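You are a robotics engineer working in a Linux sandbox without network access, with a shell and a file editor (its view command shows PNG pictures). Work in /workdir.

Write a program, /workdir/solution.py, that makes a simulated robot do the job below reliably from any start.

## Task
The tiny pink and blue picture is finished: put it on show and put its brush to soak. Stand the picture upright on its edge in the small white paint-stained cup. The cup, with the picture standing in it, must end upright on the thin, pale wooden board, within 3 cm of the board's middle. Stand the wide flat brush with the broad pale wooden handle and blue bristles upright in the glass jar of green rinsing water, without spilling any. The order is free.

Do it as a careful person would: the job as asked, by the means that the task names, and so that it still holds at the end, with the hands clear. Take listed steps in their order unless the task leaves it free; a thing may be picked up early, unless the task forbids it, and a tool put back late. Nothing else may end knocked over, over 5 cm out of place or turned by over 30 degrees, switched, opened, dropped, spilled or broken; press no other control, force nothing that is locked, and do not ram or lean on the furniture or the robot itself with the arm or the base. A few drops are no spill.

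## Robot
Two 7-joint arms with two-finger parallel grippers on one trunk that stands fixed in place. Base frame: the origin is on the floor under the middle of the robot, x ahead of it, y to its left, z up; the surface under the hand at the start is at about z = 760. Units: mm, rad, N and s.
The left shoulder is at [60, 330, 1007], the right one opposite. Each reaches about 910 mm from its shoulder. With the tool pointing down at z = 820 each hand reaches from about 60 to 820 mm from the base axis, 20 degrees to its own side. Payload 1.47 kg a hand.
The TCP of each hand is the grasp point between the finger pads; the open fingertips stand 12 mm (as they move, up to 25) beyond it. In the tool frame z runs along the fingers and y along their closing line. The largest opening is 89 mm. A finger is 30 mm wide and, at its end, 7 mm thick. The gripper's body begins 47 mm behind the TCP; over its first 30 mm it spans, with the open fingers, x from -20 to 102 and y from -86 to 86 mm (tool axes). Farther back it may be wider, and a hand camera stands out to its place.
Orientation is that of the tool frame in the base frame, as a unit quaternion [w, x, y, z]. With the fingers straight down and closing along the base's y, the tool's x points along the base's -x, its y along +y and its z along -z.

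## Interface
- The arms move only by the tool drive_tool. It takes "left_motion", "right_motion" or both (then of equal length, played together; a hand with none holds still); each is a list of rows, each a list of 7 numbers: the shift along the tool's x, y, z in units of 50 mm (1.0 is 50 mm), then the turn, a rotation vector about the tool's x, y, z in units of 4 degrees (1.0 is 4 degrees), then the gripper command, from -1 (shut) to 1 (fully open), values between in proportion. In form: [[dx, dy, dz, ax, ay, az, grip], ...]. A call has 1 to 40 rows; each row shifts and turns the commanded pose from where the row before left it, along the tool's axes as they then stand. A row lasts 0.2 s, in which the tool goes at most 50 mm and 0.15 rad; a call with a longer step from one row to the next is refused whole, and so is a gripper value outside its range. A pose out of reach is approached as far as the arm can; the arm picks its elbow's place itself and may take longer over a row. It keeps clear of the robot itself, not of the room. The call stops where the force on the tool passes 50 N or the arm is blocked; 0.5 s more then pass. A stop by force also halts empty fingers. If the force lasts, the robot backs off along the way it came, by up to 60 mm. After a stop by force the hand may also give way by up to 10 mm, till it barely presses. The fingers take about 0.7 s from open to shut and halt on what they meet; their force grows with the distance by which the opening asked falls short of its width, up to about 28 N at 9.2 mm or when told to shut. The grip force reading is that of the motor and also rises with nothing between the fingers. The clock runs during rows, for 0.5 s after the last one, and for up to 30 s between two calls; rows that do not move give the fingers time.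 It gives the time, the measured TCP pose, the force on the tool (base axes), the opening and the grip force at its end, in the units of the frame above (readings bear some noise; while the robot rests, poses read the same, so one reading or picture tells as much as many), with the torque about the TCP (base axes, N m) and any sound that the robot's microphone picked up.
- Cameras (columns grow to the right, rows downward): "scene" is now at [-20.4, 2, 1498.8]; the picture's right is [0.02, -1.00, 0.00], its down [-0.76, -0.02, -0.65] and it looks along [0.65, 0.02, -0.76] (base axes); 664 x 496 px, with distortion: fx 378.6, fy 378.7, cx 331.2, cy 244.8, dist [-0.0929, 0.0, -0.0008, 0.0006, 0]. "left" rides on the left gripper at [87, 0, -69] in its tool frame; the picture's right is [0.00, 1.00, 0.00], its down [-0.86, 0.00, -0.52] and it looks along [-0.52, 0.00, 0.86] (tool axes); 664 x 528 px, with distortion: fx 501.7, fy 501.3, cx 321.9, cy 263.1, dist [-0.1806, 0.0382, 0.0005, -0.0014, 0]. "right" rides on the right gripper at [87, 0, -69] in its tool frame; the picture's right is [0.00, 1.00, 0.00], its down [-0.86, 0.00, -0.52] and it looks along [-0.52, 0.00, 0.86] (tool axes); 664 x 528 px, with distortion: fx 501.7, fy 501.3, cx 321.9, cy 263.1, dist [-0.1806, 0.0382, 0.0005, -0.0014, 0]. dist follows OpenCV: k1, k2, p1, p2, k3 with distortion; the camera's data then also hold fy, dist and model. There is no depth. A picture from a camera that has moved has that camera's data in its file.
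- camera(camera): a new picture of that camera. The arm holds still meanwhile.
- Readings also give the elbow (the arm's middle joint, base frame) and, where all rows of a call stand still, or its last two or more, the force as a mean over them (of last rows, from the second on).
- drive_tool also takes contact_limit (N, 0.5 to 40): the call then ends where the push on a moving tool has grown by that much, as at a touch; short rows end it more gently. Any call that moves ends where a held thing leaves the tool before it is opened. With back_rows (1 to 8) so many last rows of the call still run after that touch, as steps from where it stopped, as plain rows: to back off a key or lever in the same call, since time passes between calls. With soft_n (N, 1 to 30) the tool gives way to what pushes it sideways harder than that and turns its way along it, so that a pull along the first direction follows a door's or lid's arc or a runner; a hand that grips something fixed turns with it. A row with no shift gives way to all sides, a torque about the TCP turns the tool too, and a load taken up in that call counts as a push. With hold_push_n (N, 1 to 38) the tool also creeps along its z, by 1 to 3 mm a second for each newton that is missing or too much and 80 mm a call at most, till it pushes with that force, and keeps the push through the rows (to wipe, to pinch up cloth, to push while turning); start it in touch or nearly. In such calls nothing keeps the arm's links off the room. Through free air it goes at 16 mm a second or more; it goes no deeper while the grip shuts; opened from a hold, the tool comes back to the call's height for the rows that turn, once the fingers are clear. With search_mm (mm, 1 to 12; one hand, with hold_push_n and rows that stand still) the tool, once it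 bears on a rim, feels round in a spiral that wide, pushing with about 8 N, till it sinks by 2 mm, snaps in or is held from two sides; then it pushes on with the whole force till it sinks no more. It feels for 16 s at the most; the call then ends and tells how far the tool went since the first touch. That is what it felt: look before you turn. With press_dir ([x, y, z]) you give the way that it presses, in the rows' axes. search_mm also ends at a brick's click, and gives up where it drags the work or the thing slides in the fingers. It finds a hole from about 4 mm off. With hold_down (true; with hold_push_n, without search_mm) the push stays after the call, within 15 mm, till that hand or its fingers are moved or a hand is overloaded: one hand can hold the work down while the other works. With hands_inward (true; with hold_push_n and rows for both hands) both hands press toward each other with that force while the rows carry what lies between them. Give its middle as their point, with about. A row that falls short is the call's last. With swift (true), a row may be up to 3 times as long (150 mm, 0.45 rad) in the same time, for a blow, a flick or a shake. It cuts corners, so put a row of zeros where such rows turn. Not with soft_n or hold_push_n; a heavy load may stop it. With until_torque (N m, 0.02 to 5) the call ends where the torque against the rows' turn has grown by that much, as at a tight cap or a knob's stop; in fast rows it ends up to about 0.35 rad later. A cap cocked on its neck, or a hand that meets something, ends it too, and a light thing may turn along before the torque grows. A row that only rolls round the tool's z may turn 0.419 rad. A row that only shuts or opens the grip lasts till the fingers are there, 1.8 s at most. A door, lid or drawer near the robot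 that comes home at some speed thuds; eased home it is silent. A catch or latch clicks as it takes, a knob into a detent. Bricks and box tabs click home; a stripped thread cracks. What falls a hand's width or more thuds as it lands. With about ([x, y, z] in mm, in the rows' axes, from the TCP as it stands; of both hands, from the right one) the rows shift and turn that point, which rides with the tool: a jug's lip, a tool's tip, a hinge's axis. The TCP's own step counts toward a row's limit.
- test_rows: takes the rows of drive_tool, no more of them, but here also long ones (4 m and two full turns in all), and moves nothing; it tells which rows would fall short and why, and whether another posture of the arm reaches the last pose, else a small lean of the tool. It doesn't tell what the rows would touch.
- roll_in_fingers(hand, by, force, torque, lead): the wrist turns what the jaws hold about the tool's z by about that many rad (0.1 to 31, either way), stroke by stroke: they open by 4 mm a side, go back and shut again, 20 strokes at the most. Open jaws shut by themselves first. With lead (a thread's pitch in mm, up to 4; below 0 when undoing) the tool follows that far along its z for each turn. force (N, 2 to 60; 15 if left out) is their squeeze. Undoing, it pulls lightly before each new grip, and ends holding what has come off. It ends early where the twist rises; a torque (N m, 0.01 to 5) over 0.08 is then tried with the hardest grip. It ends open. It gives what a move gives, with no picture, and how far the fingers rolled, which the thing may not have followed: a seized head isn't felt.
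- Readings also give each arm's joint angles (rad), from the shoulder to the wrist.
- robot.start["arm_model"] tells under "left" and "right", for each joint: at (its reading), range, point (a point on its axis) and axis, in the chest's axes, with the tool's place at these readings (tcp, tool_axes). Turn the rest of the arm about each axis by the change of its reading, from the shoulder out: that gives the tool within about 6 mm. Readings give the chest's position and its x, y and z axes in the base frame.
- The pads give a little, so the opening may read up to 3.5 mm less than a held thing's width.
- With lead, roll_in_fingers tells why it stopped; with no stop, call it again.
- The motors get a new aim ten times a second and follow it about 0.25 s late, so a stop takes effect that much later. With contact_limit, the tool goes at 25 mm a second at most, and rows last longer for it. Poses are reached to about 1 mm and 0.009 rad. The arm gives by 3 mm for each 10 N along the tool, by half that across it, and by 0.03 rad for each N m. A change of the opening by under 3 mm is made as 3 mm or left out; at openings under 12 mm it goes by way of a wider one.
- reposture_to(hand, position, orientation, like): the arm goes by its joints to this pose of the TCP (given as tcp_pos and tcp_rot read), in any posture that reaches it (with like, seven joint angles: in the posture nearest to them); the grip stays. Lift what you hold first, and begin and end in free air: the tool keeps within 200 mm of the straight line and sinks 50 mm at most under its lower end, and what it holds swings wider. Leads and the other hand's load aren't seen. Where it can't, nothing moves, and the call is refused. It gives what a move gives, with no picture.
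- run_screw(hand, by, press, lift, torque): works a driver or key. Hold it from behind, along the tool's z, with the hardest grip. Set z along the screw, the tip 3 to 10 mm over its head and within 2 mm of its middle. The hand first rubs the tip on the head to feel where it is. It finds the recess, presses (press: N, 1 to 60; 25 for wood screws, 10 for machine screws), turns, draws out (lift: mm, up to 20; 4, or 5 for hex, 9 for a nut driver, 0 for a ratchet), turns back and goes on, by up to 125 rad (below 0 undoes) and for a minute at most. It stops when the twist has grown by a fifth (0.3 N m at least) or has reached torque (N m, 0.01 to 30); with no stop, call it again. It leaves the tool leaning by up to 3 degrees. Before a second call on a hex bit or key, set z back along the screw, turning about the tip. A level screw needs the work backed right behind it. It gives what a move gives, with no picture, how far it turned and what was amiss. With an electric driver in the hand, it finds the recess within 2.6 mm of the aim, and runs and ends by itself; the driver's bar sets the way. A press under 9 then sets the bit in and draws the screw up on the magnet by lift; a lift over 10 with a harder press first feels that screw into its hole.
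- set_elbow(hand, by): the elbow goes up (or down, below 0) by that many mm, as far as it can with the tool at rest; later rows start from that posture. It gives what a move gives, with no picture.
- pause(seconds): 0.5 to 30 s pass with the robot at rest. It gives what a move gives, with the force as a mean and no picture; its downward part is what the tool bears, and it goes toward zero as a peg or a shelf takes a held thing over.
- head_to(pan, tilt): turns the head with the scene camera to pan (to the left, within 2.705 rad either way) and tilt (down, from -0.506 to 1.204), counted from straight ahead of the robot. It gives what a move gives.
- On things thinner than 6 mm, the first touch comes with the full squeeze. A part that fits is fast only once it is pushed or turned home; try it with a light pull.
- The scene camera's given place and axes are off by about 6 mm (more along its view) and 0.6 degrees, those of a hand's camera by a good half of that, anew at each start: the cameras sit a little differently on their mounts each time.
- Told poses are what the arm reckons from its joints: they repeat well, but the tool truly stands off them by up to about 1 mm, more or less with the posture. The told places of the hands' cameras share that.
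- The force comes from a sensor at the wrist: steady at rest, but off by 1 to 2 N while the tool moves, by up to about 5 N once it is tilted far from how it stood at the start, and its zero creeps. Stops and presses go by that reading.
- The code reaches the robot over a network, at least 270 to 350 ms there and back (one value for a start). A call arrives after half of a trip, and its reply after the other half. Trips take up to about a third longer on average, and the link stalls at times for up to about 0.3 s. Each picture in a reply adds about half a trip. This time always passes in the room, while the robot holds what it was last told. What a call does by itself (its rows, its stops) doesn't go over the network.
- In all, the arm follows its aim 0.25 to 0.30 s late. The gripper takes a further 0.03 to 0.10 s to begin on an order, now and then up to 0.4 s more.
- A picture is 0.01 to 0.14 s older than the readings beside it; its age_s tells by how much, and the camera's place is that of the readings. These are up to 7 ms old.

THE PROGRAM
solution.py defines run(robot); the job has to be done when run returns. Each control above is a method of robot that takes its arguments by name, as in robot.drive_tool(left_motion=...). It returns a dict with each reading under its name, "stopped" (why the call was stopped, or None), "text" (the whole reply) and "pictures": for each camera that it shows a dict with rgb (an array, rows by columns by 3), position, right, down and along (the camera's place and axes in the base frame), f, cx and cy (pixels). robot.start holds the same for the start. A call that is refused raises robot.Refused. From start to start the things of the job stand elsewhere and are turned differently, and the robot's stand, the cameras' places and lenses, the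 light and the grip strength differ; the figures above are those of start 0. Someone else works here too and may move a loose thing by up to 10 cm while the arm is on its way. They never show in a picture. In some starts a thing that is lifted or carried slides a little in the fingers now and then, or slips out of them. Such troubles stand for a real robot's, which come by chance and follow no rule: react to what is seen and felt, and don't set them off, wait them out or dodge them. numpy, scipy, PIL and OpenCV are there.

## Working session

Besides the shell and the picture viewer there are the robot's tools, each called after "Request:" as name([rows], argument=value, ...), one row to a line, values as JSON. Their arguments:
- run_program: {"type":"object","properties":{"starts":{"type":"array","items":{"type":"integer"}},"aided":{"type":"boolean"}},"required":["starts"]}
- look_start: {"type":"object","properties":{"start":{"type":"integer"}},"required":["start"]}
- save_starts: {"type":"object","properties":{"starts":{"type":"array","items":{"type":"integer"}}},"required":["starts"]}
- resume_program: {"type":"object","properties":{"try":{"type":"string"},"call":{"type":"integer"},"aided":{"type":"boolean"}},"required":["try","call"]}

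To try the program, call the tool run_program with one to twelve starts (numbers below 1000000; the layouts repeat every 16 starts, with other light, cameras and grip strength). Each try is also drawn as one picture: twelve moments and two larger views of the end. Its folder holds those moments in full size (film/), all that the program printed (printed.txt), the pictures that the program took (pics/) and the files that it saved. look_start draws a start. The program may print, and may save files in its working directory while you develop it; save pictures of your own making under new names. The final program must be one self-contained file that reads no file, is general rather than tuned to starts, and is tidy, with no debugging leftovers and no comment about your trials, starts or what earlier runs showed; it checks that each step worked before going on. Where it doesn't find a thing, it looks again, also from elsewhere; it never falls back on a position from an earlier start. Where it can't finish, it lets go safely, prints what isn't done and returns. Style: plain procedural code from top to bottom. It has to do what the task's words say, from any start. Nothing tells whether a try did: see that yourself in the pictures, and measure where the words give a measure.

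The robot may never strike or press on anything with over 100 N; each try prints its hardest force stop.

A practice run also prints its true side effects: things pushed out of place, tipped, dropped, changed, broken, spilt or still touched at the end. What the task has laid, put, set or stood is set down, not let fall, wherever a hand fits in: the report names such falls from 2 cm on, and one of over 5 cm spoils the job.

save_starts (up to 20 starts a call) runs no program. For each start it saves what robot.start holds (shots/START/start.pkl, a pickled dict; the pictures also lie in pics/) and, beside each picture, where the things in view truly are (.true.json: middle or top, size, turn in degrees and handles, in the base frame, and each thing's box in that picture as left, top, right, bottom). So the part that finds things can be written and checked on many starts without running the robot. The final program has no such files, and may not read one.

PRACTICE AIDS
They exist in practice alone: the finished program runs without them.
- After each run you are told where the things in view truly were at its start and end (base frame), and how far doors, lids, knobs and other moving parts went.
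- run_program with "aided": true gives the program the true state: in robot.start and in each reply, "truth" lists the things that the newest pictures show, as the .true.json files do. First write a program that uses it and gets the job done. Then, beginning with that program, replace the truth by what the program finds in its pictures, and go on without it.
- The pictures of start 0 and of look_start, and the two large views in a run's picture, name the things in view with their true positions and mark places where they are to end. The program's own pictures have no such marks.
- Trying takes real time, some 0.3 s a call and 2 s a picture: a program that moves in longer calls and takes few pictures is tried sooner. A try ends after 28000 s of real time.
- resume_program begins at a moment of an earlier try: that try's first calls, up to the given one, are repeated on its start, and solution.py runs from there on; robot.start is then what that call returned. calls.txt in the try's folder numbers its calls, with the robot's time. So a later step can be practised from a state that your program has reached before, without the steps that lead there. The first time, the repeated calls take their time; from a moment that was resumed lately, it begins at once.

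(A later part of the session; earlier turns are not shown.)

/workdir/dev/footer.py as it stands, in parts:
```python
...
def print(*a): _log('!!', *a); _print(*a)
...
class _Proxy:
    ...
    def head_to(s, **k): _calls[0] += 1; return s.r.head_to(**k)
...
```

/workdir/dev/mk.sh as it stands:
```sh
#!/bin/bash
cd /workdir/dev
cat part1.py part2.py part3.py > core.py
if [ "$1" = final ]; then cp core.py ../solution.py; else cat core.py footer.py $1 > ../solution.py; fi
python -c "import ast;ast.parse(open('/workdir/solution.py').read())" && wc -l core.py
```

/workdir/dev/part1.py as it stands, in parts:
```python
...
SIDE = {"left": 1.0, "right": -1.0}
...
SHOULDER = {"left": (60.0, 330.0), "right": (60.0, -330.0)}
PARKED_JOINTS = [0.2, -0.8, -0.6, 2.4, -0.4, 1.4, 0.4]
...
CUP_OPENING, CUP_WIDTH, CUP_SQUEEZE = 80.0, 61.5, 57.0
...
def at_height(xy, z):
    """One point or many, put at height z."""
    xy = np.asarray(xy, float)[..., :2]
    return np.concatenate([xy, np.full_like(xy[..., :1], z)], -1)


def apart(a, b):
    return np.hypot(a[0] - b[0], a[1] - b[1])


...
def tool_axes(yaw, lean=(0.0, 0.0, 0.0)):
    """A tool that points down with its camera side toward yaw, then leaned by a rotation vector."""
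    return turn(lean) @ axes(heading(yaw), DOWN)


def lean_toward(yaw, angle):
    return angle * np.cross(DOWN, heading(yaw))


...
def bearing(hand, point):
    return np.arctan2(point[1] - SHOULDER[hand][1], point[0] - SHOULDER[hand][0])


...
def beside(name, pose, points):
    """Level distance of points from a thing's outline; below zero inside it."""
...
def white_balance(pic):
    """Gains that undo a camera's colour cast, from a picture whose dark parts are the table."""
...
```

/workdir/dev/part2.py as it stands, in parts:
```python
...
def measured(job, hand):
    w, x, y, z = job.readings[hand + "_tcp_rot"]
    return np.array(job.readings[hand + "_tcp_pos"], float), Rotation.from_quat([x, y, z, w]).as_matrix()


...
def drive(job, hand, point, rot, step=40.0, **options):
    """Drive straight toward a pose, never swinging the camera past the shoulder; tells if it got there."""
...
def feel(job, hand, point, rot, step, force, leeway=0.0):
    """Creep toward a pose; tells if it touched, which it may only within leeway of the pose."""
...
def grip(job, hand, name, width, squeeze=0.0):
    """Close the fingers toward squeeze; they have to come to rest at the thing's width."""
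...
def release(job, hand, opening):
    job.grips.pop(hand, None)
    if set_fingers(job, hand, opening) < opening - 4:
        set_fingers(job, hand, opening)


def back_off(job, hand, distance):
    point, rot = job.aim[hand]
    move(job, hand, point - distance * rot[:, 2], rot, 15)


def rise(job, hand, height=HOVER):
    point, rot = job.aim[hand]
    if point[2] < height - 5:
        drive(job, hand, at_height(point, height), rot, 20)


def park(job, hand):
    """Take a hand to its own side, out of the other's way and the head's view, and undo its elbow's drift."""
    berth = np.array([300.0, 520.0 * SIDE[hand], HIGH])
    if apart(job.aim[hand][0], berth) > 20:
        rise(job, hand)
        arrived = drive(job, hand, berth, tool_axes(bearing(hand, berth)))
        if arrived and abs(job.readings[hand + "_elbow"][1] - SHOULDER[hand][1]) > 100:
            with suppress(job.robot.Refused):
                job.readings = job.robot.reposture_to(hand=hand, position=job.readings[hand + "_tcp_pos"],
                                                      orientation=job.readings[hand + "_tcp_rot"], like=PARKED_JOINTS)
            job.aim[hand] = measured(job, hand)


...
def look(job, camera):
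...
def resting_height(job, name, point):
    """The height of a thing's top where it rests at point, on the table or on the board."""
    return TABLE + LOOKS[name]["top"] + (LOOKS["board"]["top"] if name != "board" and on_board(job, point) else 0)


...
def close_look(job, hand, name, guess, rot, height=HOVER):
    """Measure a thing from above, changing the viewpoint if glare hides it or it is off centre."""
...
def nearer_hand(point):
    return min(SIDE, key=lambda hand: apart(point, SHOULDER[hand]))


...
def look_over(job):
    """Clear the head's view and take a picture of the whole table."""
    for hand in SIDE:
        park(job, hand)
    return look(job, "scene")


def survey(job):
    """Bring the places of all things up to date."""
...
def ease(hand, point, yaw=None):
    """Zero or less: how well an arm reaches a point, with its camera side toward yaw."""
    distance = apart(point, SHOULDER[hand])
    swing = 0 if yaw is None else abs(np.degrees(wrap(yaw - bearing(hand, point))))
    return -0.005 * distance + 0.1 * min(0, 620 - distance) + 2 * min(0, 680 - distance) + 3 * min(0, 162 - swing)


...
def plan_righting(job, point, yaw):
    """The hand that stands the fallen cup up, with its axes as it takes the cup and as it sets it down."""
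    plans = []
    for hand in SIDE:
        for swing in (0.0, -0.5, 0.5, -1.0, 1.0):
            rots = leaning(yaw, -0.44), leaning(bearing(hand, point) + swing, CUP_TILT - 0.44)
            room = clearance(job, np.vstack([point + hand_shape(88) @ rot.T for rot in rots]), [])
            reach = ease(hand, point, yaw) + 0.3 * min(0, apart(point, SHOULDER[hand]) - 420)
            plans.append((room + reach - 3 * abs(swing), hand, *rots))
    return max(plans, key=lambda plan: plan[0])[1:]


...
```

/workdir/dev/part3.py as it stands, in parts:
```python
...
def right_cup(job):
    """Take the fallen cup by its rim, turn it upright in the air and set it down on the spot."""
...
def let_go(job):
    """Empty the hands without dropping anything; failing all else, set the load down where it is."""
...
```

```bash
cd /workdir/dev; cat > x_tipcup.py <<'EOF'

_move0 = move
def move(job, hand, point, rot, step=40.0):
    _move0(job, hand, point, rot, step)
    if _sys._getframe(1).f_code.co_name == 'right_cup' and hand in job.grips: look(job, hand)
def _tipcup(robot):
    robot = _Proxy(robot)
    job = SimpleNamespace(robot=robot, readings=robot.start, opening=dict.fromkeys(SIDE, 88.0), camera_shift={}, grips={}, load=None, at={}, stood=set(), tries=Counter(), setbacks=Counter(), misses=Counter())
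    job.gains = {camera: white_balance(pic) for camera, pic in robot.start["pictures"].items()}
    job.aim = {hand: measured(job, hand) for hand in SIDE}
    robot.head_to(pan=0.0, tilt=0.95)
    survey(job)
    spots = [(x, y) for x in range(330, 600, 30) for y in range(-80, 220, 30)]
    free = max(spots, key=lambda p: min(beside(n, q, np.array(p)) for n, q in job.at.items() if n != 'cup'))
    for k, sw in enumerate((0.0, 2.0, -1.3, 2.7)):
        try:
            hand = nearer_hand(job.at['cup']); rot = tool_axes(bearing(hand, job.at['cup']) + 1.57 * SIDE[hand])
            job.opening[hand] = 80
            cup = close_look(job, hand, 'cup', job.at['cup'], rot); z = resting_height(job, 'cup', cup)
            _move0(job, hand, at_height(cup, 900), rot); feel(job, hand, at_height(cup, z - 2), rot, 5, 3); grip(job, hand, 'cup', CUP_WIDTH, CUP_SQUEEZE)
            _move0(job, hand, at_height(cup, 950), rot)
            yaw = bearing(hand, free) + sw
            _move0(job, hand, at_height(free, 950), tool_axes(yaw))
            r2 = tool_axes(yaw, lean_toward(yaw, 1.0) if sw == 0 else lean_toward(yaw, 0.95))
            drive(job, hand, at_height(free, 950), r2); r2 = job.aim[hand][1]
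            feel(job, hand, at_height(free, 800), r2, 5, 2, 60); release(job, hand, 88); back_off(job, hand, 80); rise(job, hand)
            del job.at['cup']
            look_over(job)
            right_cup(job)
            survey(job)
        except Setback as e:
            print('Setback', e); let_go(job); survey(job)
run = _tipcup
EOF
./mk.sh x_tipcup.py
```

```text
958 core.py
```

Request:
run_program(starts=[124,132], aided=true)

```text
start 124: the program ran to its end; ended at 241 s after 102 calls; force stops 0; side effects: none; picture: runs/031_start124/film.png
truly, at the start (base frame, mm): acrylic picture tile middle [302.0, 151.0, 762.0], turned -11.0 degrees; white mixing cup middle [480.0, 21.0, 790.0], turned 152.0 degrees; birch plaque middle [631.0, 213.0, 764.0], turned 53.0 degrees; flat wash brush middle [400.0, -52.0, 763.0], turned 89.0 degrees; rinsing jar middle [598.0, 10.0, 812.0], turned -99.0 degrees; frosted mixing slab middle [370.0, 380.0, 763.0], turned -95.0 degrees; slate bottle cap middle [662.0, -184.0, 857.0], turned -110.0 degrees; paint palette middle [364.0, -221.0, 765.0], turned -86.0 degrees; crumpled paper wad middle [497.0, -226.0, 780.0], turned -90.0 degrees
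truly, at the end (base frame, mm): acrylic picture tile middle [302.0, 151.0, 762.0], turned -11.0 degrees; white mixing cup middle [424.0, 154.0, 790.0], turned -55.0 degrees; birch plaque middle [631.0, 213.0, 764.0], turned 53.0 degrees; flat wash brush middle [400.0, -52.0, 763.0], turned 89.0 degrees; rinsing jar middle [598.0, 10.0, 812.0], turned -99.0 degrees; unfinished landscape painting middle [355.0, -525.0, 766.0], turned -93.0 degrees; small test panel middle [335.0, -650.0, 762.0], turned -98.0 degrees; frosted mixing slab middle [370.0, 380.0, 763.0], turned -95.0 degrees; grey mixing plate middle [395.0, -385.0, 760.0], turned -90.0 degrees; cream liner brush middle [374.0, -349.0, 764.0], turned 32.0 degrees; blue flat brush middle [345.0, -340.0, 771.0], turned 24.0 degrees; birch spotter brush middle [367.0, -335.0, 765.0], turned 26.0 degrees; yellow yarn scrap middle [470.0, -402.0, 776.0]; amber round brush middle [355.0, -332.0, 764.0], turned 26.0 degrees; black long brush middle [338.0, -324.0, 763.0], turned 19.0 degrees; black rigger brush middle [354.0, -317.0, 769.0], turned 19.0 degrees
truly, parts that move: water mister trigger turns from 0 (shut) to 20 (open) degrees: -0 at the start, -0 to -0 on the way, -0 at the end
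Setback the left hand did not get to [424. 155. 900.]
Setback the left hand did not get to [424. 157. 900.]
Setback the left hand did not get to [424. 157. 900.]

start 132: the program crashed; ended at 525 s after 259 calls; force stops 0; side effects: mixing cup tipped; picture: runs/031_start132/film.png
truly, at the start (base frame, mm): acrylic picture tile middle [353.0, 96.0, 762.0], turned -124.0 degrees; white mixing cup middle [631.0, -64.0, 790.0], turned 97.0 degrees; birch plaque middle [517.0, 120.0, 764.0], turned -54.0 degrees; flat wash brush middle [361.0, -115.0, 763.0], turned 141.0 degrees; rinsing jar middle [500.0, -65.0, 812.0], turned -75.0 degrees; paint palette middle [414.0, -271.0, 765.0], turned -86.0 degrees; crumpled paper wad middle [547.0, -276.0, 780.0], turned -90.0 degrees; green round brush middle [413.0, -338.0, 763.0], turned 4.0 degrees; black detail brush middle [355.0, -351.0, 762.0], turned 8.0 degrees; silver shader brush middle [376.0, -356.0, 764.0], turned 12.0 degrees; green yarn loop middle [585.0, -204.0, 765.0]; slate blue brush middle [402.0, -359.0, 763.0], turned 14.0 degrees; black rigger brush middle [404.0, -367.0, 769.0], turned 19.0 degrees; teal filbert brush middle [509.0, -332.0, 766.0], turned 25.0 degrees; black long brush middle [388.0, -374.0, 763.0], turned 19.0 degrees; blue flat brush middle [395.0, -390.0, 771.0], turned 24.0 degrees
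truly, at the end (base frame, mm): acrylic picture tile middle [353.0, 96.0, 762.0], turned -124.0 degrees; white mixing cup middle [388.0, -24.0, 787.0], turned 114.0 degrees; birch plaque middle [517.0, 120.0, 764.0], turned -54.0 degrees; flat wash brush middle [361.0, -115.0, 763.0], turned 141.0 degrees; rinsing jar middle [501.0, -68.0, 812.0], turned -75.0 degrees; unfinished landscape painting middle [405.0, -575.0, 766.0], turned -93.0 degrees; blue flat brush middle [395.0, -390.0, 771.0], turned 24.0 degrees; cream liner brush middle [424.0, -399.0, 764.0], turned 32.0 degrees; birch spotter brush middle [417.0, -385.0, 765.0], turned 26.0 degrees; black long brush middle [388.0, -374.0, 763.0], turned 19.0 degrees; amber round brush middle [405.0, -381.0, 764.0], turned 26.0 degrees; black rigger brush middle [404.0, -367.0, 769.0], turned 19.0 degrees; grey mixing plate middle [445.0, -435.0, 760.0], turned -90.0 degrees; silver shader brush middle [376.0, -356.0, 764.0], turned 12.0 degrees; black detail brush middle [355.0, -351.0, 762.0], turned 8.0 degrees; slate blue brush middle [402.0, -359.0, 763.0], turned 14.0 degrees
truly, parts that move: water mister trigger turns from 0 (shut) to 20 (open) degrees: -0 at the start, -0 to -0 on the way, -0 at the end
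Setback the right hand did not get hold of the cup
Setback the right hand was stopped early at [399.  -8. 793.]
Traceback (most recent call last):
  File "solution.py", line 1047, in _tipcup
    hand = nearer_hand(job.at['cup']); rot = tool_axes(bearing(hand, job.at['cup']) + 1.57 * SIDE[hand])
                       ~~~~~~^^^^^^^
KeyError: 'cup'
```

```bash
cd /workdir/dev; grep -n "_tipcup\|right_cup\|fallen\|truth cup\|^!!\|  move " ../runs/031_start124/log.txt | cut -c1-200 | head -24; echo; grep -n " move \|stopped\|TOUCH" ../runs/031_start124/log.txt | cut -c1-220 | head -14; echo;  grep -n "right_cup\|fallen\|truth cup\|truth jar\|^!!" ../runs/031_start132/log.txt | grep -v "park\|PIC" | cut -c1-200 | head -70
```

```text
5:      truth cup [480.0, 21.0, 790.0] tilt 0 yaw 152.0
70:      truth cup [443.0, 146.0, 788.0] tilt 82 yaw 64.0
71:47   PIC 14 scene right_cup/find_fallen/look_over
72:      sfind fallen cup score 0.33 [350.9, -260.8, 787.7, 178]  next 0.32
73:48 138.1 right_cup/find_fallen/locate/close_look R [296.1, -273.9, 1019.5] w 88.7 0.0 F [0.1, 0.4, 0.2] q7 0.265 E [-158.0, -474.0, 1149.0]  
74:49   PIC 15 right right_cup/find_fallen/locate/close_look
75:      find fallen cup score 0.21 [373.3, -188.2, 788.0, -4]  next 0.20
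76:50 140.2 right_cup/find_fallen/locate/close_look R [286.4, -332.3, 1020.0] w 88.7 0.0 F [-0.1, 0.2, 0.5] q7 0.112 E [-184.0, -465.0, 1112.0]  
77:51   PIC 16 right right_cup/find_fallen/locate/close_look
78:      find fallen cup score 0.24 [358.8, -257.9, 788.0, 13]  next 0.18
79:52 142.6 right_cup/find_fallen/locate/close_look R [259.7, -226.3, 1019.4] w 88.7 0.0 F [0.0, -0.3, 0.6] q7 0.386 E [-161.0, -480.0, 1139.0]  
80:53   PIC 17 right right_cup/find_fallen/locate/close_look
81:      find fallen cup score 0.18 [373.2, -186.1, 788.0, 193]  next 0.17
82:54 144.7 right_cup/find_fallen/locate/close_look R [245.7, -285.5, 1019.6] w 88.7 0.1 F [-0.4, -0.5, -0.1] q7 0.248 E [-187.0, -480.0, 1080.0]  
83:55   PIC 18 right right_cup/find_fallen/locate/close_look
84:      find fallen cup score 0.20 [356.9, -255.2, 788.0, 176]  next 0.17
85:56 147.0 right_cup/find_fallen/locate/close_look R [317.7, -209.7, 1020.2] w 88.7 0.0 F [0.1, 0.2, 0.7] q7 0.192 E [-109.0, -478.0, 1202.0]  
86:57   PIC 19 right right_cup/find_fallen/locate/close_look
87:      find fallen cup score 0.24 [361.1, -250.2, 788.0, 176]  next 0.17
88:58 149.1 right_cup/find_fallen/locate/close_look R [319.2, -270.2, 1019.5] w 88.7 0.0 F [-0.1, 0.4, 0.6] q7 0.052 E [-136.0, -484.0, 1170.0]  
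89:59   PIC 20 right right_cup/find_fallen/locate/close_look
90:      find fallen cup score 0.19 [361.0, -254.0, 788.0, 176]  next 0.18
91:60 151.4 right_cup/find_fallen/locate/close_look R [273.6, -170.1, 1019.9] w 88.7 0.0 F [-0.2, 0.0, 0.7] q7 0.332 E [-113.0, -490.0, 1189.0]  
92:61   PIC 21 right right_cup/find_fallen/locate/close_look

58:35 101.2 move L [480.0, 21.7, 900.7] w 80.0 0.1 F [0.6, 0.0, 0.1] q7 1.484 E [140.0, 237.0, 1278.0]  
61:38 108.6 move L [480.1, 21.1, 950.4] w 61.2 9.3 F [-0.5, -0.3, -0.3] q7 1.51 E [132.0, 249.0, 1284.0]  
62:39 111.5 move L [450.2, 159.8, 950.2] w 60.8 9.3 F [-0.1, 0.1, 0.0] q7 0.068 E [83.0, 342.0, 1304.0]  
64:41 121.1 feel L [450.1, 160.5, 810.3] w 60.8 8.6 F [-0.4, -0.1, -0.3] q7 -0.386 E [275.0, 340.0, 1213.0] TOUCH 
113:77 201.9 right_cup/feel R [426.0, 154.5, 811.5] w 61.6 9.9 F [-0.1, 0.2, 1.2] q7 0.351 E [149.0, -120.0, 1198.0] TOUCH 
131:87 220.4 move L [437.4, 162.2, 981.0] w 80.0 0.0 F [-0.6, -0.1, -0.3] q7 3.067 E [173.0, 102.0, 1161.0]  
132:88 221.5 move L [436.4, 163.0, 978.1] w 80.0 0.0 F [-0.2, 0.1, -0.1] q7 3.06 E [173.0, 99.0, 1157.0]  
144:93 229.1 move L [385.7, 300.4, 975.8] w 80.0 0.0 F [-0.3, -0.1, -0.2] q7 3.068 E [195.0, 108.0, 1151.0]  
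145:94 230.1 move L [385.9, 298.8, 974.7] w 80.0 0.0 F [-0.4, 0.1, -0.1] q7 3.07 E [195.0, 107.0, 1151.0]  
157:99 237.4 move L [386.3, 300.3, 975.2] w 80.0 0.1 F [-0.3, 0.2, -0.1] q7 3.056 E [198.0, 108.0, 1149.0]  
158:100 238.4 move L [386.2, 299.6, 973.4] w 80.0 0.1 F [-0.1, 0.0, -0.2] q7 3.058 E [197.0, 107.0, 1149.0]  

5:      truth cup [631.0, -64.0, 790.0] tilt 0 yaw 97.0
8:      truth jar [500.0, -65.0, 812.0] tilt 0 yaw -75.0
71:      truth cup [395.0, -22.0, 787.0] tilt 83 yaw 152.0
73:      sfind fallen cup score 0.48 [837.7, -319.1, 787.9, 165]  next 0.44
74:49 137.5 right_cup/find_fallen/locate/close_look R [710.3, -322.1, 1020.3] w 87.6 0.1 F [0.1, -0.1, 0.6] q7 -0.18 E [208.0, -280.0, 1260.0]  
76:      find fallen cup score 0.16 [727.9, -359.1, 788.0, 72]  next 0.14
77:51 139.6 right_cup/find_fallen/locate/close_look R [708.8, -372.1, 1020.2] w 87.6 0.1 F [-0.1, -0.1, 0.4] q7 -0.297 E [212.0, -289.0, 1260.0]  
79:      find fallen cup score 0.14 [728.1, -359.6, 788.0, 70]  next 0.12
80:53 142.6 right_cup/find_fallen/locate/close_look R [707.3, -271.6, 1019.9] w 87.6 0.1 F [-0.1, -0.1, 0.5] q7 -0.089 E [202.0, -266.0, 1261.0]  
82:      find fallen cup score 0.15 [800.9, -239.7, 788.0, 131]  next 0.13
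83:55 144.6 right_cup/find_fallen/locate/close_look R [710.0, -320.2, 1019.4] w 87.6 0.0 F [0.3, 0.3, 0.3] q7 -0.19 E [207.0, -279.0, 1261.0]  
85:      find fallen cup score 0.16 [803.2, -237.7, 788.0, 130]  next 0.13
86:57 149.4 right_cup/find_fallen/locate/close_look R [356.7, -56.2, 1018.6] w 87.6 0.0 F [0.0, 0.2, 0.1] q7 0.127 E [14.0, -421.0, 1287.0]  
88:      find fallen cup score 0.69 [396.1, -21.5, 788.1, 234]  next 0.16
90:60 160.3 right_cup/move/move L [383.5, -37.2, 956.8] w 88.8 0.0 F [0.2, -0.7, 0.3] q7 -1.03 E [112.0, 236.0, 1285.0]  
91:61 165.8 right_cup/feel L [369.9, -56.9, 845.8] w 88.8 0.0 F [0.4, -0.9, 0.1] q7 -0.906 E [129.0, 192.0, 1262.0]  
92:62 169.8 right_cup/feel L [385.3, -35.6, 791.2] w 88.8 0.1 F [-0.2, -0.7, 0.3] q7 -0.871 E [143.0, 179.0, 1250.0]  
93:63 171.8 right_cup/grip/set_fingers L [385.1, -35.7, 791.4] w 62.0 15.6 F [-0.2, -0.7, 0.4] q7 -0.871 E [142.0, 179.0, 1250.0]  
94:64 174.5 right_cup/move/move L [384.7, -36.3, 901.2] w 61.6 15.8 F [0.2, -0.7, 0.2] q7 -0.981 E [121.0, 221.0, 1277.0]  
96:      truth cup [395.0, -22.0, 896.0] tilt 80 yaw 155.0
97:66 179.0 right_cup/move/move L [385.1, -36.6, 901.3] w 61.6 15.3 F [0.9, -0.1, -1.5] q7 -2.388 E [92.0, 308.0, 1302.0]  
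99:      truth cup [386.0, -39.0, 883.0] tilt 2 yaw -115.0
100:68 188.4 right_cup/feel L [384.8, -36.4, 820.1] w 61.6 15.4 F [0.9, -0.4, -1.4] q7 -2.632 E [126.0, 243.0, 1284.0]  
101:69 190.7 right_cup/feel L [385.1, -35.6, 808.4] w 62.0 15.7 F [0.5, -0.1, -0.8] q7 -2.656 E [131.0, 233.0, 1279.0] TOUCH 
102:70 192.2 right_cup/release/set_fingers L [385.1, -35.6, 808.3] w 87.6 0.0 F [0.5, -0.1, -1.1] q7 -2.656 E [131.0, 233.0, 1279.0]  
103:71 194.2 right_cup/back_off/move/move L [372.0, 21.2, 847.3] w 87.6 0.0 F [0.7, -0.3, -1.1] q7 -2.601 E [101.0, 306.0, 1301.0]  
107:      truth cup [386.0, -38.0, 790.0] tilt 0 yaw -115.0
123:!! Setback the right hand did not get hold of the cup
128:      truth cup [445.0, 35.0, 790.0] tilt 0 yaw -116.0
167:      truth cup [388.0, -24.0, 787.0] tilt 83 yaw 114.0
169:      sfind fallen cup score 0.42 [837.8, -319.2, 787.8, 165]  next 0.32
170:114 296.7 right_cup/find_fallen/locate/close_look R [709.0, -321.0, 1021.4] w 79.6 0.1 F [0.2, 0.0, 0.2] q7 -0.199 E [205.0, -277.0, 1261.0]  
172:      find fallen cup score 0.17 [717.2, -359.2, 788.0, 351]  next 0.14
173:116 299.5 right_cup/find_fallen/locate/close_look R [708.8, -371.4, 1019.6] w 79.6 0.1 F [0.2, 0.2, 0.4] q7 -0.302 E [211.0, -290.0, 1260.0]  
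175:      find fallen cup score 0.15 [728.6, -359.7, 788.0, 71]  next 0.13
176:118 301.7 right_cup/find_fallen/locate/close_look R [707.1, -270.1, 1019.8] w 79.6 0.1 F [0.1, 0.2, 0.6] q7 -0.073 E [202.0, -266.0, 1260.0]  
178:      find fallen cup score 0.18 [787.9, -362.3, 788.0, 184]  next 0.16
179:120 303.8 right_cup/find_fallen/locate/close_look R [710.0, -321.1, 1020.7] w 79.6 0.0 F [0.1, 0.0, 0.3] q7 -0.178 E [208.0, -280.0, 1261.0]  
181:      find fallen cup score 0.16 [717.4, -359.0, 788.0, 351]  next 0.12
183:123 310.1 right_cup/find_fallen/locate/close_look L [325.9, 354.7, 1019.5] w 87.6 0.0 F [0.3, -0.7, -0.4] q7 0.365 E [-167.0, 431.0, 1171.0]  
185:      find fallen cup score 0.19 [400.5, 375.7, 788.0, 175]  next 0.13
186:125 312.2 right_cup/find_fallen/locate/close_look L [307.9, 299.2, 1019.8] w 87.6 0.0 F [0.1, -1.3, 0.1] q7 0.513 E [-166.0, 442.0, 1165.0]  
188:      find fallen cup score 0.20 [399.2, 371.8, 788.0, 175]  next 0.13
189:127 314.5 right_cup/find_fallen/locate/close_look L [297.6, 408.4, 1020.1] w 87.6 0.0 F [0.1, -1.2, -0.1] q7 0.237 E [-194.0, 428.0, 1128.0]  
191:      find fallen cup score 0.19 [388.0, 301.6, 788.0, 78]  next 0.16
192:129 316.5 right_cup/find_fallen/locate/close_look L [275.2, 350.8, 1020.1] w 87.6 0.0 F [0.1, -1.1, -0.1] q7 0.361 E [-202.0, 429.0, 1107.0]  
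194:      find fallen cup score 0.17 [397.2, 375.6, 788.0, 175]  next 0.16
196:132 322.8 right_cup/find_fallen/locate/close_look R [339.6, -305.4, 1019.9] w 79.6 0.1 F [0.2, 0.1, 0.3] q7 0.323 E [-139.0, -458.0, 1188.0]  
198:      find fallen cup score 0.24 [409.0, -305.0, 788.0, 14]  next 0.19
199:134 325.1 right_cup/find_fallen/locate/close_look R [320.5, -361.3, 1019.7] w 79.6 0.0 F [-0.1, 0.4, 0.4] q7 0.194 E [-169.0, -456.0, 1150.0]  
201:      find fallen cup score 0.21 [426.6, -241.6, 788.0, -4]  next 0.17
202:136 327.3 right_cup/find_fallen/locate/close_look R [311.0, -251.4, 1019.6] w 79.6 0.1 F [0.3, 0.1, 0.3] q7 0.469 E [-140.0, -464.0, 1182.0]  
204:      find fallen cup score 0.19 [437.9, -299.2, 788.0, 12]  next 0.18
205:138 330.2 right_cup/find_fallen/locate/close_look R [288.4, -308.8, 1019.9] w 79.6 0.2 F [0.3, 0.4, 0.3] q7 0.326 E [-176.0, -466.0, 1126.0]  
207:      find fallen cup score 0.24 [406.9, -304.7, 788.0, 13]  next 0.19
209:141 337.2 right_cup/find_fallen/locate/leads L [550.7, 49.9, 1020.5] w 87.6 0.1 F [0.2, -1.1, -0.4] q7 -0.012 E [109.0, 300.0, 1299.0]  
211:      find fallen cup score 0.21 [526.2, -49.3, 788.0, 226]  next 0.19
213:144 346.3 right_cup/find_fallen/locate/close_look R [478.3, -76.4, 1019.7] w 79.6 0.1 F [0.6, 0.3, 0.5] q7 0.103 E [66.0, -355.0, 1304.0]  
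215:      find fallen cup score 0.30 [391.4, -18.1, 788.0, 161]  
216:146 348.2 right_cup/find_fallen/locate/close_look R [486.3, -137.7, 1019.7] w 79.6 0.1 F [0.2, 0.2, 0.1] q7 -0.009 E [52.0, -383.0, 1300.0]  
218:      find fallen cup score 0.20 [391.8, -22.1, 788.0, 157]  
219:148 350.3 right_cup/find_fallen/locate/close_look R [429.3, -43.1, 1019.5] w 79.6 0.0 F [0.3, 0.6, 0.6] q7 0.265 E [52.0, -367.0, 1302.0]  
221:      find fallen cup score 0.18 [394.6, -23.9, 788.0, 240]  next 0.14
222:150 352.2 right_cup/find_fallen/locate/close_look R [433.6, -104.5, 1020.5] w 79.6 0.0 F [0.2, 0.1, 0.1] q7 0.169 E [32.0, -403.0, 1294.0]  
224:      find fallen cup score 0.17 [392.8, -27.2, 788.0, 240]  
225:152 355.1 right_cup/find_fallen/locate/leads R [549.0, -130.4, 1019.4] w 79.6 0.0 F [0.2, 0.2, 0.0] q7 0.068 E [87.0, -337.0, 1303.0]  
227:      find fallen cup score 0.14 [451.9, -266.7, 788.0, 265]  next 0.11
228:154 358.4 right_cup/find_fallen/locate/close_look R [396.0, -275.9, 1019.8] w 79.6 0.1 F [0.5, 0.1, 0.4] q7 0.325 E [-77.0, -453.0, 1241.0]  
230:      find fallen cup score 0.21 [430.3, -237.2, 788.0, -4]  next 0.19
231:156 361.2 right_cup/find_fallen/locate/close_look R [382.7, -333.9, 1020.0] w 79.6 0.0 F [0.7, 0.2, 0.2] q7 0.201 E [-107.0, -462.0, 1215.0]  
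```

```bash
cd /workdir/dev; sed -n 56,69p ../runs/031_start124/log.txt | cut -c1-200; echo ...; sed -n 94,160p ../runs/031_start124/log.txt | grep -v "sfind" | cut -c1-200
```

```text
34   PIC 12 left close_look
      find cup score 0.84 [479.7, 21.4, 820.1, 0] err [-0.3, 0.4, 0.1] 
35 101.2 move L [480.0, 21.7, 900.7] w 80.0 0.1 F [0.6, 0.0, 0.1] q7 1.484 E [140.0, 237.0, 1278.0]  
36 105.5 feel L [479.6, 21.2, 819.0] w 80.0 0.1 F [-0.6, 0.1, 0.0] q7 1.41 E [158.0, 205.0, 1258.0]  
37 107.0 grip/set_fingers L [480.7, 21.3, 819.1] w 61.6 10.7 F [-0.4, -0.1, 1.4] q7 1.408 E [159.0, 204.0, 1258.0]  
38 108.6 move L [480.1, 21.1, 950.4] w 61.2 9.3 F [-0.5, -0.3, -0.3] q7 1.51 E [132.0, 249.0, 1284.0]  
39 111.5 move L [450.2, 159.8, 950.2] w 60.8 9.3 F [-0.1, 0.1, 0.0] q7 0.068 E [83.0, 342.0, 1304.0]  
40 114.1  L [450.3, 159.4, 950.6] w 60.8 8.6 F [-0.4, -0.1, -0.1] q7 0.367 E [17.0, 292.0, 1299.0]  
41 121.1 feel L [450.1, 160.5, 810.3] w 60.8 8.6 F [-0.4, -0.1, -0.3] q7 -0.386 E [275.0, 340.0, 1213.0] TOUCH 
42 122.4 release/set_fingers L [450.0, 160.5, 810.4] w 88.0 0.1 F [-0.6, -0.2, 0.1] q7 -0.386 E [274.0, 340.0, 1213.0]  
43 125.1 back_off/move/move L [387.8, 186.7, 854.0] w 88.0 0.1 F [-0.3, -0.1, -0.2] q7 -0.122 E [194.0, 306.0, 1272.0]  
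44 128.6 rise L [388.8, 187.9, 955.2] w 88.0 0.2 F [-0.2, 0.0, 0.3] q7 1.127 E [-34.0, 143.0, 1218.0]  
45 132.5 look_over/park L [299.6, 520.2, 1019.8] w 88.0 0.1 F [-0.3, 0.0, -0.1] q7 2.616 E [169.0, 279.0, 1279.0]  
46   PIC 13 scene look_over
...
62 153.5 right_cup/find_fallen/locate/close_look R [270.2, -231.3, 1019.6] w 88.7 0.1 F [0.0, 0.1, 0.5] q7 0.195 E [-146.0, -501.0, 1137.0]  
63   PIC 22 right right_cup/find_fallen/locate/close_look
      find fallen cup score 0.22 [406.4, -211.8, 788.0, 177]  next 0.21
64 157.5 right_cup/find_fallen/locate/close_look/park R [299.9, -520.9, 1020.9] w 88.7 0.0 F [-0.2, 0.2, 0.2] q7 0.445 E [-106.0, -394.0, 1246.0]  
65 160.7 right_cup/find_fallen/locate/close_look L [405.4, 160.1, 1019.2] w 88.0 0.0 F [-0.1, -0.2, -0.3] q7 2.239 E [58.0, 140.0, 1236.0]  
66   PIC 23 left right_cup/find_fallen/locate/close_look
      find fallen cup score 0.58 [443.4, 147.1, 788.1, 156]  next 0.12
67 164.4 right_cup/park L [300.8, 521.5, 1019.2] w 88.0 0.0 F [0.4, -0.1, 0.2] q7 2.592 E [175.0, 278.0, 1276.0]  
68 170.9 right_cup/move/move R [426.7, 154.2, 955.4] w 88.7 0.0 F [0.2, 0.1, 0.7] q7 -1.504 E [129.0, -171.0, 1249.0]  
69 176.3 right_cup/feel R [400.6, 165.2, 845.4] w 88.7 0.0 F [0.1, 0.0, 0.7] q7 -1.346 E [134.0, -143.0, 1227.0]  
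70 180.5 right_cup/feel R [426.1, 155.0, 790.6] w 88.7 0.0 F [-0.1, 0.0, 0.7] q7 -1.346 E [148.0, -126.0, 1205.0]  
71 182.0 right_cup/grip/set_fingers R [426.1, 155.2, 791.0] w 61.9 11.2 F [0.2, -0.4, 1.4] q7 -1.356 E [149.0, -126.0, 1205.0]  
72 184.6 right_cup/move/move R [426.0, 154.7, 902.1] w 61.9 11.1 F [-0.1, -0.2, 0.8] q7 -1.452 E [137.0, -161.0, 1240.0]  
73   PIC 24 right right_cup/move
      truth cup [445.0, 146.0, 899.0] tilt 82 yaw 63.0
74 190.1 right_cup/move/move R [425.9, 154.4, 901.7] w 61.6 10.9 F [0.3, 0.3, 0.7] q7 0.344 E [125.0, -181.0, 1256.0]  
75   PIC 25 right right_cup/move
      truth cup [425.0, 155.0, 881.0] tilt 1 yaw -56.0
76 199.6 right_cup/feel R [425.6, 155.0, 820.6] w 61.6 10.4 F [-0.1, 0.2, 1.0] q7 0.351 E [147.0, -126.0, 1205.0]  
77 201.9 right_cup/feel R [426.0, 154.5, 811.5] w 61.6 9.9 F [-0.1, 0.2, 1.2] q7 0.351 E [149.0, -120.0, 1198.0] TOUCH 
78 203.2 right_cup/release/set_fingers R [426.0, 154.4, 811.5] w 87.6 0.1 F [0.1, 0.3, 1.2] q7 0.351 E [149.0, -120.0, 1198.0]  
79 205.1 right_cup/back_off/move/move R [390.5, 107.2, 849.9] w 87.6 0.0 F [0.1, 0.4, 0.9] q7 0.274 E [127.0, -163.0, 1244.0]  
80 207.2 survey/look_over/park/rise R [390.3, 107.0, 954.8] w 87.6 0.0 F [0.0, 0.1, 0.8] q7 0.106 E [97.0, -266.0, 1295.0]  
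81 211.9 survey/look_over/park R [301.1, -520.6, 1017.5] w 87.6 0.0 F [-0.1, -0.3, 0.0] q7 0.351 E [-94.0, -363.0, 1260.0]  
82   PIC 26 scene survey/look_over
      truth cup [424.0, 154.0, 790.0] tilt 0 yaw -55.0
83 215.6 survey/locate/close_look L [443.3, 139.4, 1018.4] w 88.0 0.2 F [-0.1, 0.1, -0.3] q7 2.494 E [172.0, 143.0, 1209.0]  
84   PIC 27 left survey/locate/close_look
      find cup score 0.87 [424.1, 155.1, 820.1, 0] err [0.1, 1.1, 0.1] 
85 218.6 close_look L [438.3, 161.7, 983.1] w 80.0 0.0 F [-0.2, -0.1, 0.0] q7 3.06 E [173.0, 102.0, 1162.0]  
86   PIC 28 left close_look
      find cup score 0.76 [424.0, 154.7, 820.1, 0] err [0.0, 0.7, 0.1] 
87 220.4 move L [437.4, 162.2, 981.0] w 80.0 0.0 F [-0.6, -0.1, -0.3] q7 3.067 E [173.0, 102.0, 1161.0]  
88 221.5 move L [436.4, 163.0, 978.1] w 80.0 0.0 F [-0.2, 0.1, -0.1] q7 3.06 E [173.0, 99.0, 1157.0]  
!! Setback the left hand did not get to [424. 155. 900.]
89 224.4 survey/look_over/park L [298.8, 520.0, 1020.1] w 80.0 0.2 F [-0.3, 0.1, 0.3] q7 2.454 E [201.0, 262.0, 1260.0]  
90   PIC 29 scene survey/look_over
91 227.4 close_look L [384.7, 301.9, 977.9] w 80.0 0.1 F [-0.2, 0.0, -0.2] q7 3.063 E [196.0, 109.0, 1153.0]  
92   PIC 30 left close_look
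      find cup score 0.52 [424.2, 156.5, 820.4, 0] err [0.2, 2.5, 0.4] 
93 229.1 move L [385.7, 300.4, 975.8] w 80.0 0.0 F [-0.3, -0.1, -0.2] q7 3.068 E [195.0, 108.0, 1151.0]  
94 230.1 move L [385.9, 298.8, 974.7] w 80.0 0.0 F [-0.4, 0.1, -0.1] q7 3.07 E [195.0, 107.0, 1151.0]  
!! Setback the left hand did not get to [424. 157. 900.]
95 232.4 survey/look_over/park L [300.1, 521.2, 1019.5] w 80.0 0.1 F [-0.1, -0.5, -0.2] q7 2.37 E [218.0, 260.0, 1249.0]  
96   PIC 31 scene survey/look_over
97 235.6 close_look L [386.1, 302.0, 976.5] w 80.0 0.0 F [-0.5, 0.2, 0.1] q7 3.053 E [199.0, 109.0, 1150.0]  
98   PIC 32 left close_look
      find cup score 0.51 [424.2, 156.8, 820.3, 0] err [0.2, 2.8, 0.3] 
99 237.4 move L [386.3, 300.3, 975.2] w 80.0 0.1 F [-0.3, 0.2, -0.1] q7 3.056 E [198.0, 108.0, 1149.0]  
100 238.4 move L [386.2, 299.6, 973.4] w 80.0 0.1 F [-0.1, 0.0, -0.2] q7 3.058 E [197.0, 107.0, 1149.0]  
!! Setback the left hand did not get to [424. 157. 900.]
101 240.7 survey/look_over/park L [298.6, 519.6, 1020.2] w 80.0 0.0 F [-0.3, 0.2, -0.2] q7 2.361 E [220.0, 256.0, 1246.0]  
```

```bash
cd /workdir/dev; sed -n 108,168p ../runs/031_start132/log.txt | grep -v "sfind" | cut -c1-180; echo ...; tail -45 ../runs/031_start132/log.txt | grep -v sfind | cut -c1-180 | head -5;  grep -n "right_cup/[mfg][oer]\|truth jar" ../runs/031_start132/log.txt | tail -8 | cut -c1-200; grep -B8 "right_cup/move/move R" ../runs/031_start132/log.txt | cut -c1-180
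```

```text
75 207.3 survey/locate/close_look R [398.1, -22.5, 1019.4] w 87.6 0.1 F [0.1, 0.0, -0.1] q7 0.01 E [86.0, -311.0, 1303.0]  
76   PIC 23 right survey/locate/close_look
      find cup score 0.81 [386.6, -38.8, 820.1, 0] err [0.6, -0.8, 0.1] next 0.10
77 211.2 close_look R [402.7, -57.1, 955.1] w 79.6 0.2 F [-0.2, 0.4, 0.2] q7 1.522 E [82.0, -316.0, 1304.0]  
78   PIC 24 right close_look
      find cup score 0.76 [386.4, -39.2, 820.2, 0] err [0.4, -1.2, 0.2] next 0.12
79 213.8 move R [385.6, -38.5, 900.0] w 79.6 0.0 F [-0.2, -0.4, 0.0] q7 1.571 E [94.0, -300.0, 1301.0]  
80 218.0 feel R [386.3, -39.1, 818.4] w 79.6 0.1 F [0.0, 0.1, 0.2] q7 1.538 E [124.0, -264.0, 1290.0]  
81 219.3 grip/set_fingers R [386.1, -39.1, 818.4] w 56.4 0.0 F [-0.2, 0.1, 0.0] q7 1.539 E [124.0, -264.0, 1290.0]  
82 220.8 grip/set_fingers R [386.1, -39.1, 818.4] w 79.6 0.0 F [-0.1, 0.1, 0.1] q7 1.539 E [124.0, -264.0, 1290.0]  
!! Setback the right hand did not get hold of the cup
83 223.0 survey/look_over/park/rise R [385.8, -38.4, 954.7] w 79.6 0.0 F [-0.2, 0.0, 0.1] q7 1.583 E [81.0, -316.0, 1304.0]  
84 226.5 survey/look_over/park R [299.9, -520.2, 1020.8] w 79.6 0.0 F [0.2, 0.4, 0.0] q7 0.618 E [-117.0, -456.0, 1211.0]  
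85 227.9 REPOSTURE right [300.3, -519.9, 1021.3] [0.182, -0.771, -0.621, 2.396, -0.426, 1.431, 0.44] E [-105.0, -391.0, 1247.0] 
86   PIC 25 scene survey/look_over
      truth cup [445.0, 35.0, 790.0] tilt 0 yaw -116.0
87 232.7 survey/locate/close_look R [403.5, -22.9, 1020.6] w 79.6 0.0 F [0.0, 0.1, 0.1] q7 0.01 E [88.0, -308.0, 1303.0]  
88   PIC 26 right survey/locate/close_look
      find cup score 0.24 [445.9, 34.6, 819.9, 0] err [0.9, -0.4, -0.1] next 0.13
89 235.2 survey/locate/close_look R [422.2, -79.8, 1020.0] w 79.6 0.0 F [-0.1, 0.2, -0.1] q7 -0.099 E [77.0, -327.0, 1304.0]  
90   PIC 27 right survey/locate/close_look
      find cup score 0.00 None  
91 238.1 survey/locate/close_look R [350.0, 1.2, 1019.7] w 79.6 0.1 F [0.0, -0.1, -0.2] q7 0.131 E [70.0, -321.0, 1304.0]  
92   PIC 28 right survey/locate/close_look
      find cup score 0.13 [279.3, -22.7, 820.1, 0] err [-165.7, -57.7, 0.1] 
93 239.8 survey/locate/close_look R [364.2, -59.1, 1019.9] w 79.6 0.0 F [-0.1, 0.1, 0.2] q7 0.031 E [54.0, -351.0, 1304.0]  
94   PIC 29 right survey/locate/close_look
      find cup score 0.11 [280.2, -63.0, 819.9, 0] err [-164.8, -98.0, -0.1] 
95 243.9 survey/locate/close_look/park R [300.1, -520.9, 1018.9] w 79.6 0.1 F [0.0, 0.1, 0.0] q7 0.435 E [-107.0, -391.0, 1246.0]  
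96 247.6 survey/locate/close_look L [458.8, 17.0, 1019.3] w 87.6 0.1 F [0.4, -0.2, 0.4] q7 0.042 E [131.0, 290.0, 1293.0]  
97   PIC 30 left survey/locate/close_look
      find cup score 0.85 [445.2, 35.4, 820.0, 0] err [0.2, 0.4, -0.0] 
98 251.5 close_look L [459.9, 55.2, 953.2] w 79.6 0.0 F [0.3, 0.0, 0.1] q7 1.536 E [123.0, 295.0, 1296.0]  
99   PIC 31 left close_look
      find cup score 0.92 [445.4, 35.9, 820.0, 0] err [0.4, 0.9, -0.0] 
100 253.4 move L [445.3, 36.1, 899.5] w 79.6 0.1 F [0.2, -0.3, 0.4] q7 1.613 E [139.0, 287.0, 1291.0]  
101 257.7 feel L [445.8, 36.6, 817.6] w 79.6 0.0 F [0.4, -0.4, 0.4] q7 1.681 E [179.0, 274.0, 1274.0]  
102 259.7 grip/set_fingers L [446.2, 35.6, 818.3] w 62.0 16.1 F [0.3, -0.3, 0.3] q7 1.682 E [179.0, 274.0, 1274.0]  
103 261.4 move L [444.5, 35.6, 950.2] w 61.6 15.3 F [0.3, 0.0, -0.3] q7 1.597 E [121.0, 292.0, 1296.0]  
104 266.7 move L [390.5, -19.8, 950.2] w 61.6 16.0 F [0.5, -0.6, 0.0] q7 -1.276 E [113.0, 286.0, 1297.0]  
105 268.9  L [390.7, -19.6, 950.1] w 61.6 15.4 F [0.6, 1.1, -0.9] q7 -2.189 E [151.0, 305.0, 1289.0]  
106 275.9 feel L [390.2, -20.2, 813.3] w 62.0 15.3 F [0.6, 0.9, -0.9] q7 -2.416 E [232.0, 299.0, 1248.0] TOUCH 
107 277.4 release/set_fingers L [390.3, -20.1, 813.2] w 87.6 0.1 F [0.6, 1.1, -0.8] q7 -2.416 E [232.0, 299.0, 1248.0]  
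108 279.4 back_off/move/move L [423.8, 35.2, 860.0] w 87.6 0.0 F [0.4, 0.8, -0.9] q7 -2.368 E [211.0, 318.0, 1263.0]  
109 281.3 rise L [423.7, 35.9, 955.4] w 87.6 0.1 F [0.4, 0.9, -1.0] q7 -2.22 E [162.0, 319.0, 1287.0]  
110 287.5 look_over/park L [298.7, 519.8, 1019.1] w 87.6 0.0 F [0.1, -0.4, -0.1] q7 -0.093 E [-16.0, 229.0, 1277.0]  
111 289.8 REPOSTURE left [299.0, 520.2, 1018.6] [0.171, -0.784, -0.623, 2.41, -0.428, 1.419, 0.442] E [-109.0, 390.0, 1245.0] 
112   PIC 32 scene look_over
      truth cup [388.0, -24.0, 787.0] tilt 83 yaw 114.0
113   PIC 33 scene right_cup/find_fallen/look_over
...
232   PIC 84 right survey/locate/close_look
      find cup score 0.16 [365.3, -23.9, 820.1, 0] err [-22.7, 0.1, 14.1] next 0.12
233 492.2 survey/locate/close_look R [422.4, -56.7, 1020.0] w 87.6 0.1 F [0.2, 0.2, -0.2] q7 -0.113 E [85.0, -316.0, 1303.0]  
234   PIC 85 right survey/locate/close_look
      find cup score 0.13 [394.6, -17.0, 819.9, 0] err [6.6, 7.0, 13.9] 
98:67   PIC 21 left right_cup/move
100:68 188.4 right_cup/feel L [384.8, -36.4, 820.1] w 61.6 15.4 F [0.9, -0.4, -1.4] q7 -2.632 E [126.0, 243.0, 1284.0]  
101:69 190.7 right_cup/feel L [385.1, -35.6, 808.4] w 62.0 15.7 F [0.5, -0.1, -0.8] q7 -2.656 E [131.0, 233.0, 1279.0] TOUCH 
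263:178 397.8 right_cup/move/move R [398.6, -9.4, 954.1] w 87.6 0.0 F [0.0, 0.0, 0.0] q7 -0.239 E [152.0, -207.0, 1262.0]  
264:179 403.2 right_cup/feel R [412.8, 11.7, 846.1] w 87.6 0.0 F [0.0, -0.3, -0.1] q7 -0.244 E [176.0, -167.0, 1228.0]  
265:180 407.0 right_cup/feel R [401.4, -4.9, 803.0] w 87.6 0.0 F [-0.1, -0.1, -0.1] q7 -0.241 E [176.0, -167.0, 1227.0] TOUCH 
266:181 408.9 right_cup/feel R [399.0, -8.2, 793.0] w 87.6 0.1 F [0.1, -0.2, -0.1] q7 -0.237 E [177.0, -166.0, 1226.0] TOUCH 
271:      truth jar [501.0, -68.0, 812.0] tilt 0 yaw -75.0
      find fallen cup score 0.16 [434.6, 282.1, 788.0, 93]  next 0.15
173 385.9 right_cup/find_fallen/locate/leads L [350.4, 49.3, 1019.8] w 87.6 0.0 F [0.5, -1.0, -0.5] q7 0.152 E [13.0, 432.0, 1283.0]  
174   PIC 61 left right_cup/find_fallen/locate/leads
      find fallen cup score 0.44 [389.0, -21.6, 788.1, 57]  next 0.25
175 390.9 right_cup/find_fallen/locate/close_look/park L [300.7, 520.8, 1019.4] w 87.6 0.0 F [0.3, -0.4, 0.1] q7 0.482 E [-110.0, 406.0, 1239.0]  
176 394.5 right_cup/find_fallen/locate/close_look R [347.9, -59.8, 1019.0] w 79.6 0.1 F [0.3, 0.2, 0.1] q7 0.141 E [11.0, -430.0, 1283.0]  
177   PIC 62 right right_cup/find_fallen/locate/close_look
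      find fallen cup score 0.58 [388.1, -24.8, 788.0, 57]  next 0.15
178 397.8 right_cup/move/move R [398.6, -9.4, 954.1] w 87.6 0.0 F [0.0, 0.0, 0.0] q7 -0.239 E [152.0, -207.0, 1262.0]  
```

```bash
cd /workdir/dev; python - <<'EOF'
def sub(f,a,b):
    s=open(f).read(); assert s.count(a)==1,(f,a,s.count(a)); open(f,'w').write(s.replace(a,b))
sub('part2.py','''and undo its elbow's drift."""''','''into its usual posture."""''')
sub('part2.py','''if arrived and abs(job.readings[hand + "_elbow"][1] - SHOULDER[hand][1]) > 100:''','''if arrived and abs(np.subtract(job.readings[hand + "_joint angles"], PARKED_JOINTS)).max() > 0.25:''')
sub('part2.py','''        for swing in (0.0, -0.5, 0.5, -1.0, 1.0):
''','''        for swing in (-1.0, 1.0, -1.4, 1.4, -1.8, 1.8):  # leaning straight outward would stretch the wrist
''')
sub('part2.py','''            reach = ease(hand, point, yaw) + 0.3 * min(0, apart(point, SHOULDER[hand]) - 420)
            plans.append((room + reach - 3 * abs(swing), hand, *rots))''','''            plans.append((room + ease(hand, point, yaw) - abs(abs(swing) - 1.4), hand, *rots))''')
s=open('x_tipcup.py').read()
s=s.replace("enumerate((0.0, 2.0, -1.3, 2.7))","enumerate((1.3, -2.0, -1.1, 2.6, 0.3))").replace("key=lambda p: min(beside(n, q, np.array(p)) for","key=lambda p: min(beside(n, q, np.array(p)) - 60 * (n == 'jar') for")
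open('x_tipcup.py','w').write(s)
EOF
./mk.sh x_tipcup.py; grep -h "REPOSTURE" ../runs/029*/log.txt | awk '{print $3,$4,$8,$9,$10,$11,$12,$13,$14}' | sort | uniq | awk 'NR%12==1' | head
```

```text
957 core.py
REPOSTURE left [0.168, -0.773, -0.627, 2.403, -0.415, 1.422, 0.428]
REPOSTURE left [0.176, -0.775, -0.621, 2.4, -0.429, 1.435, 0.44]
REPOSTURE left [0.182, -0.771, -0.621, 2.398, -0.426, 1.431, 0.438]
REPOSTURE right [0.175, -0.78, -0.625, 2.402, -0.424, 1.433, 0.442]
REPOSTURE right [0.18, -0.775, -0.623, 2.398, -0.426, 1.433, 0.44]
```

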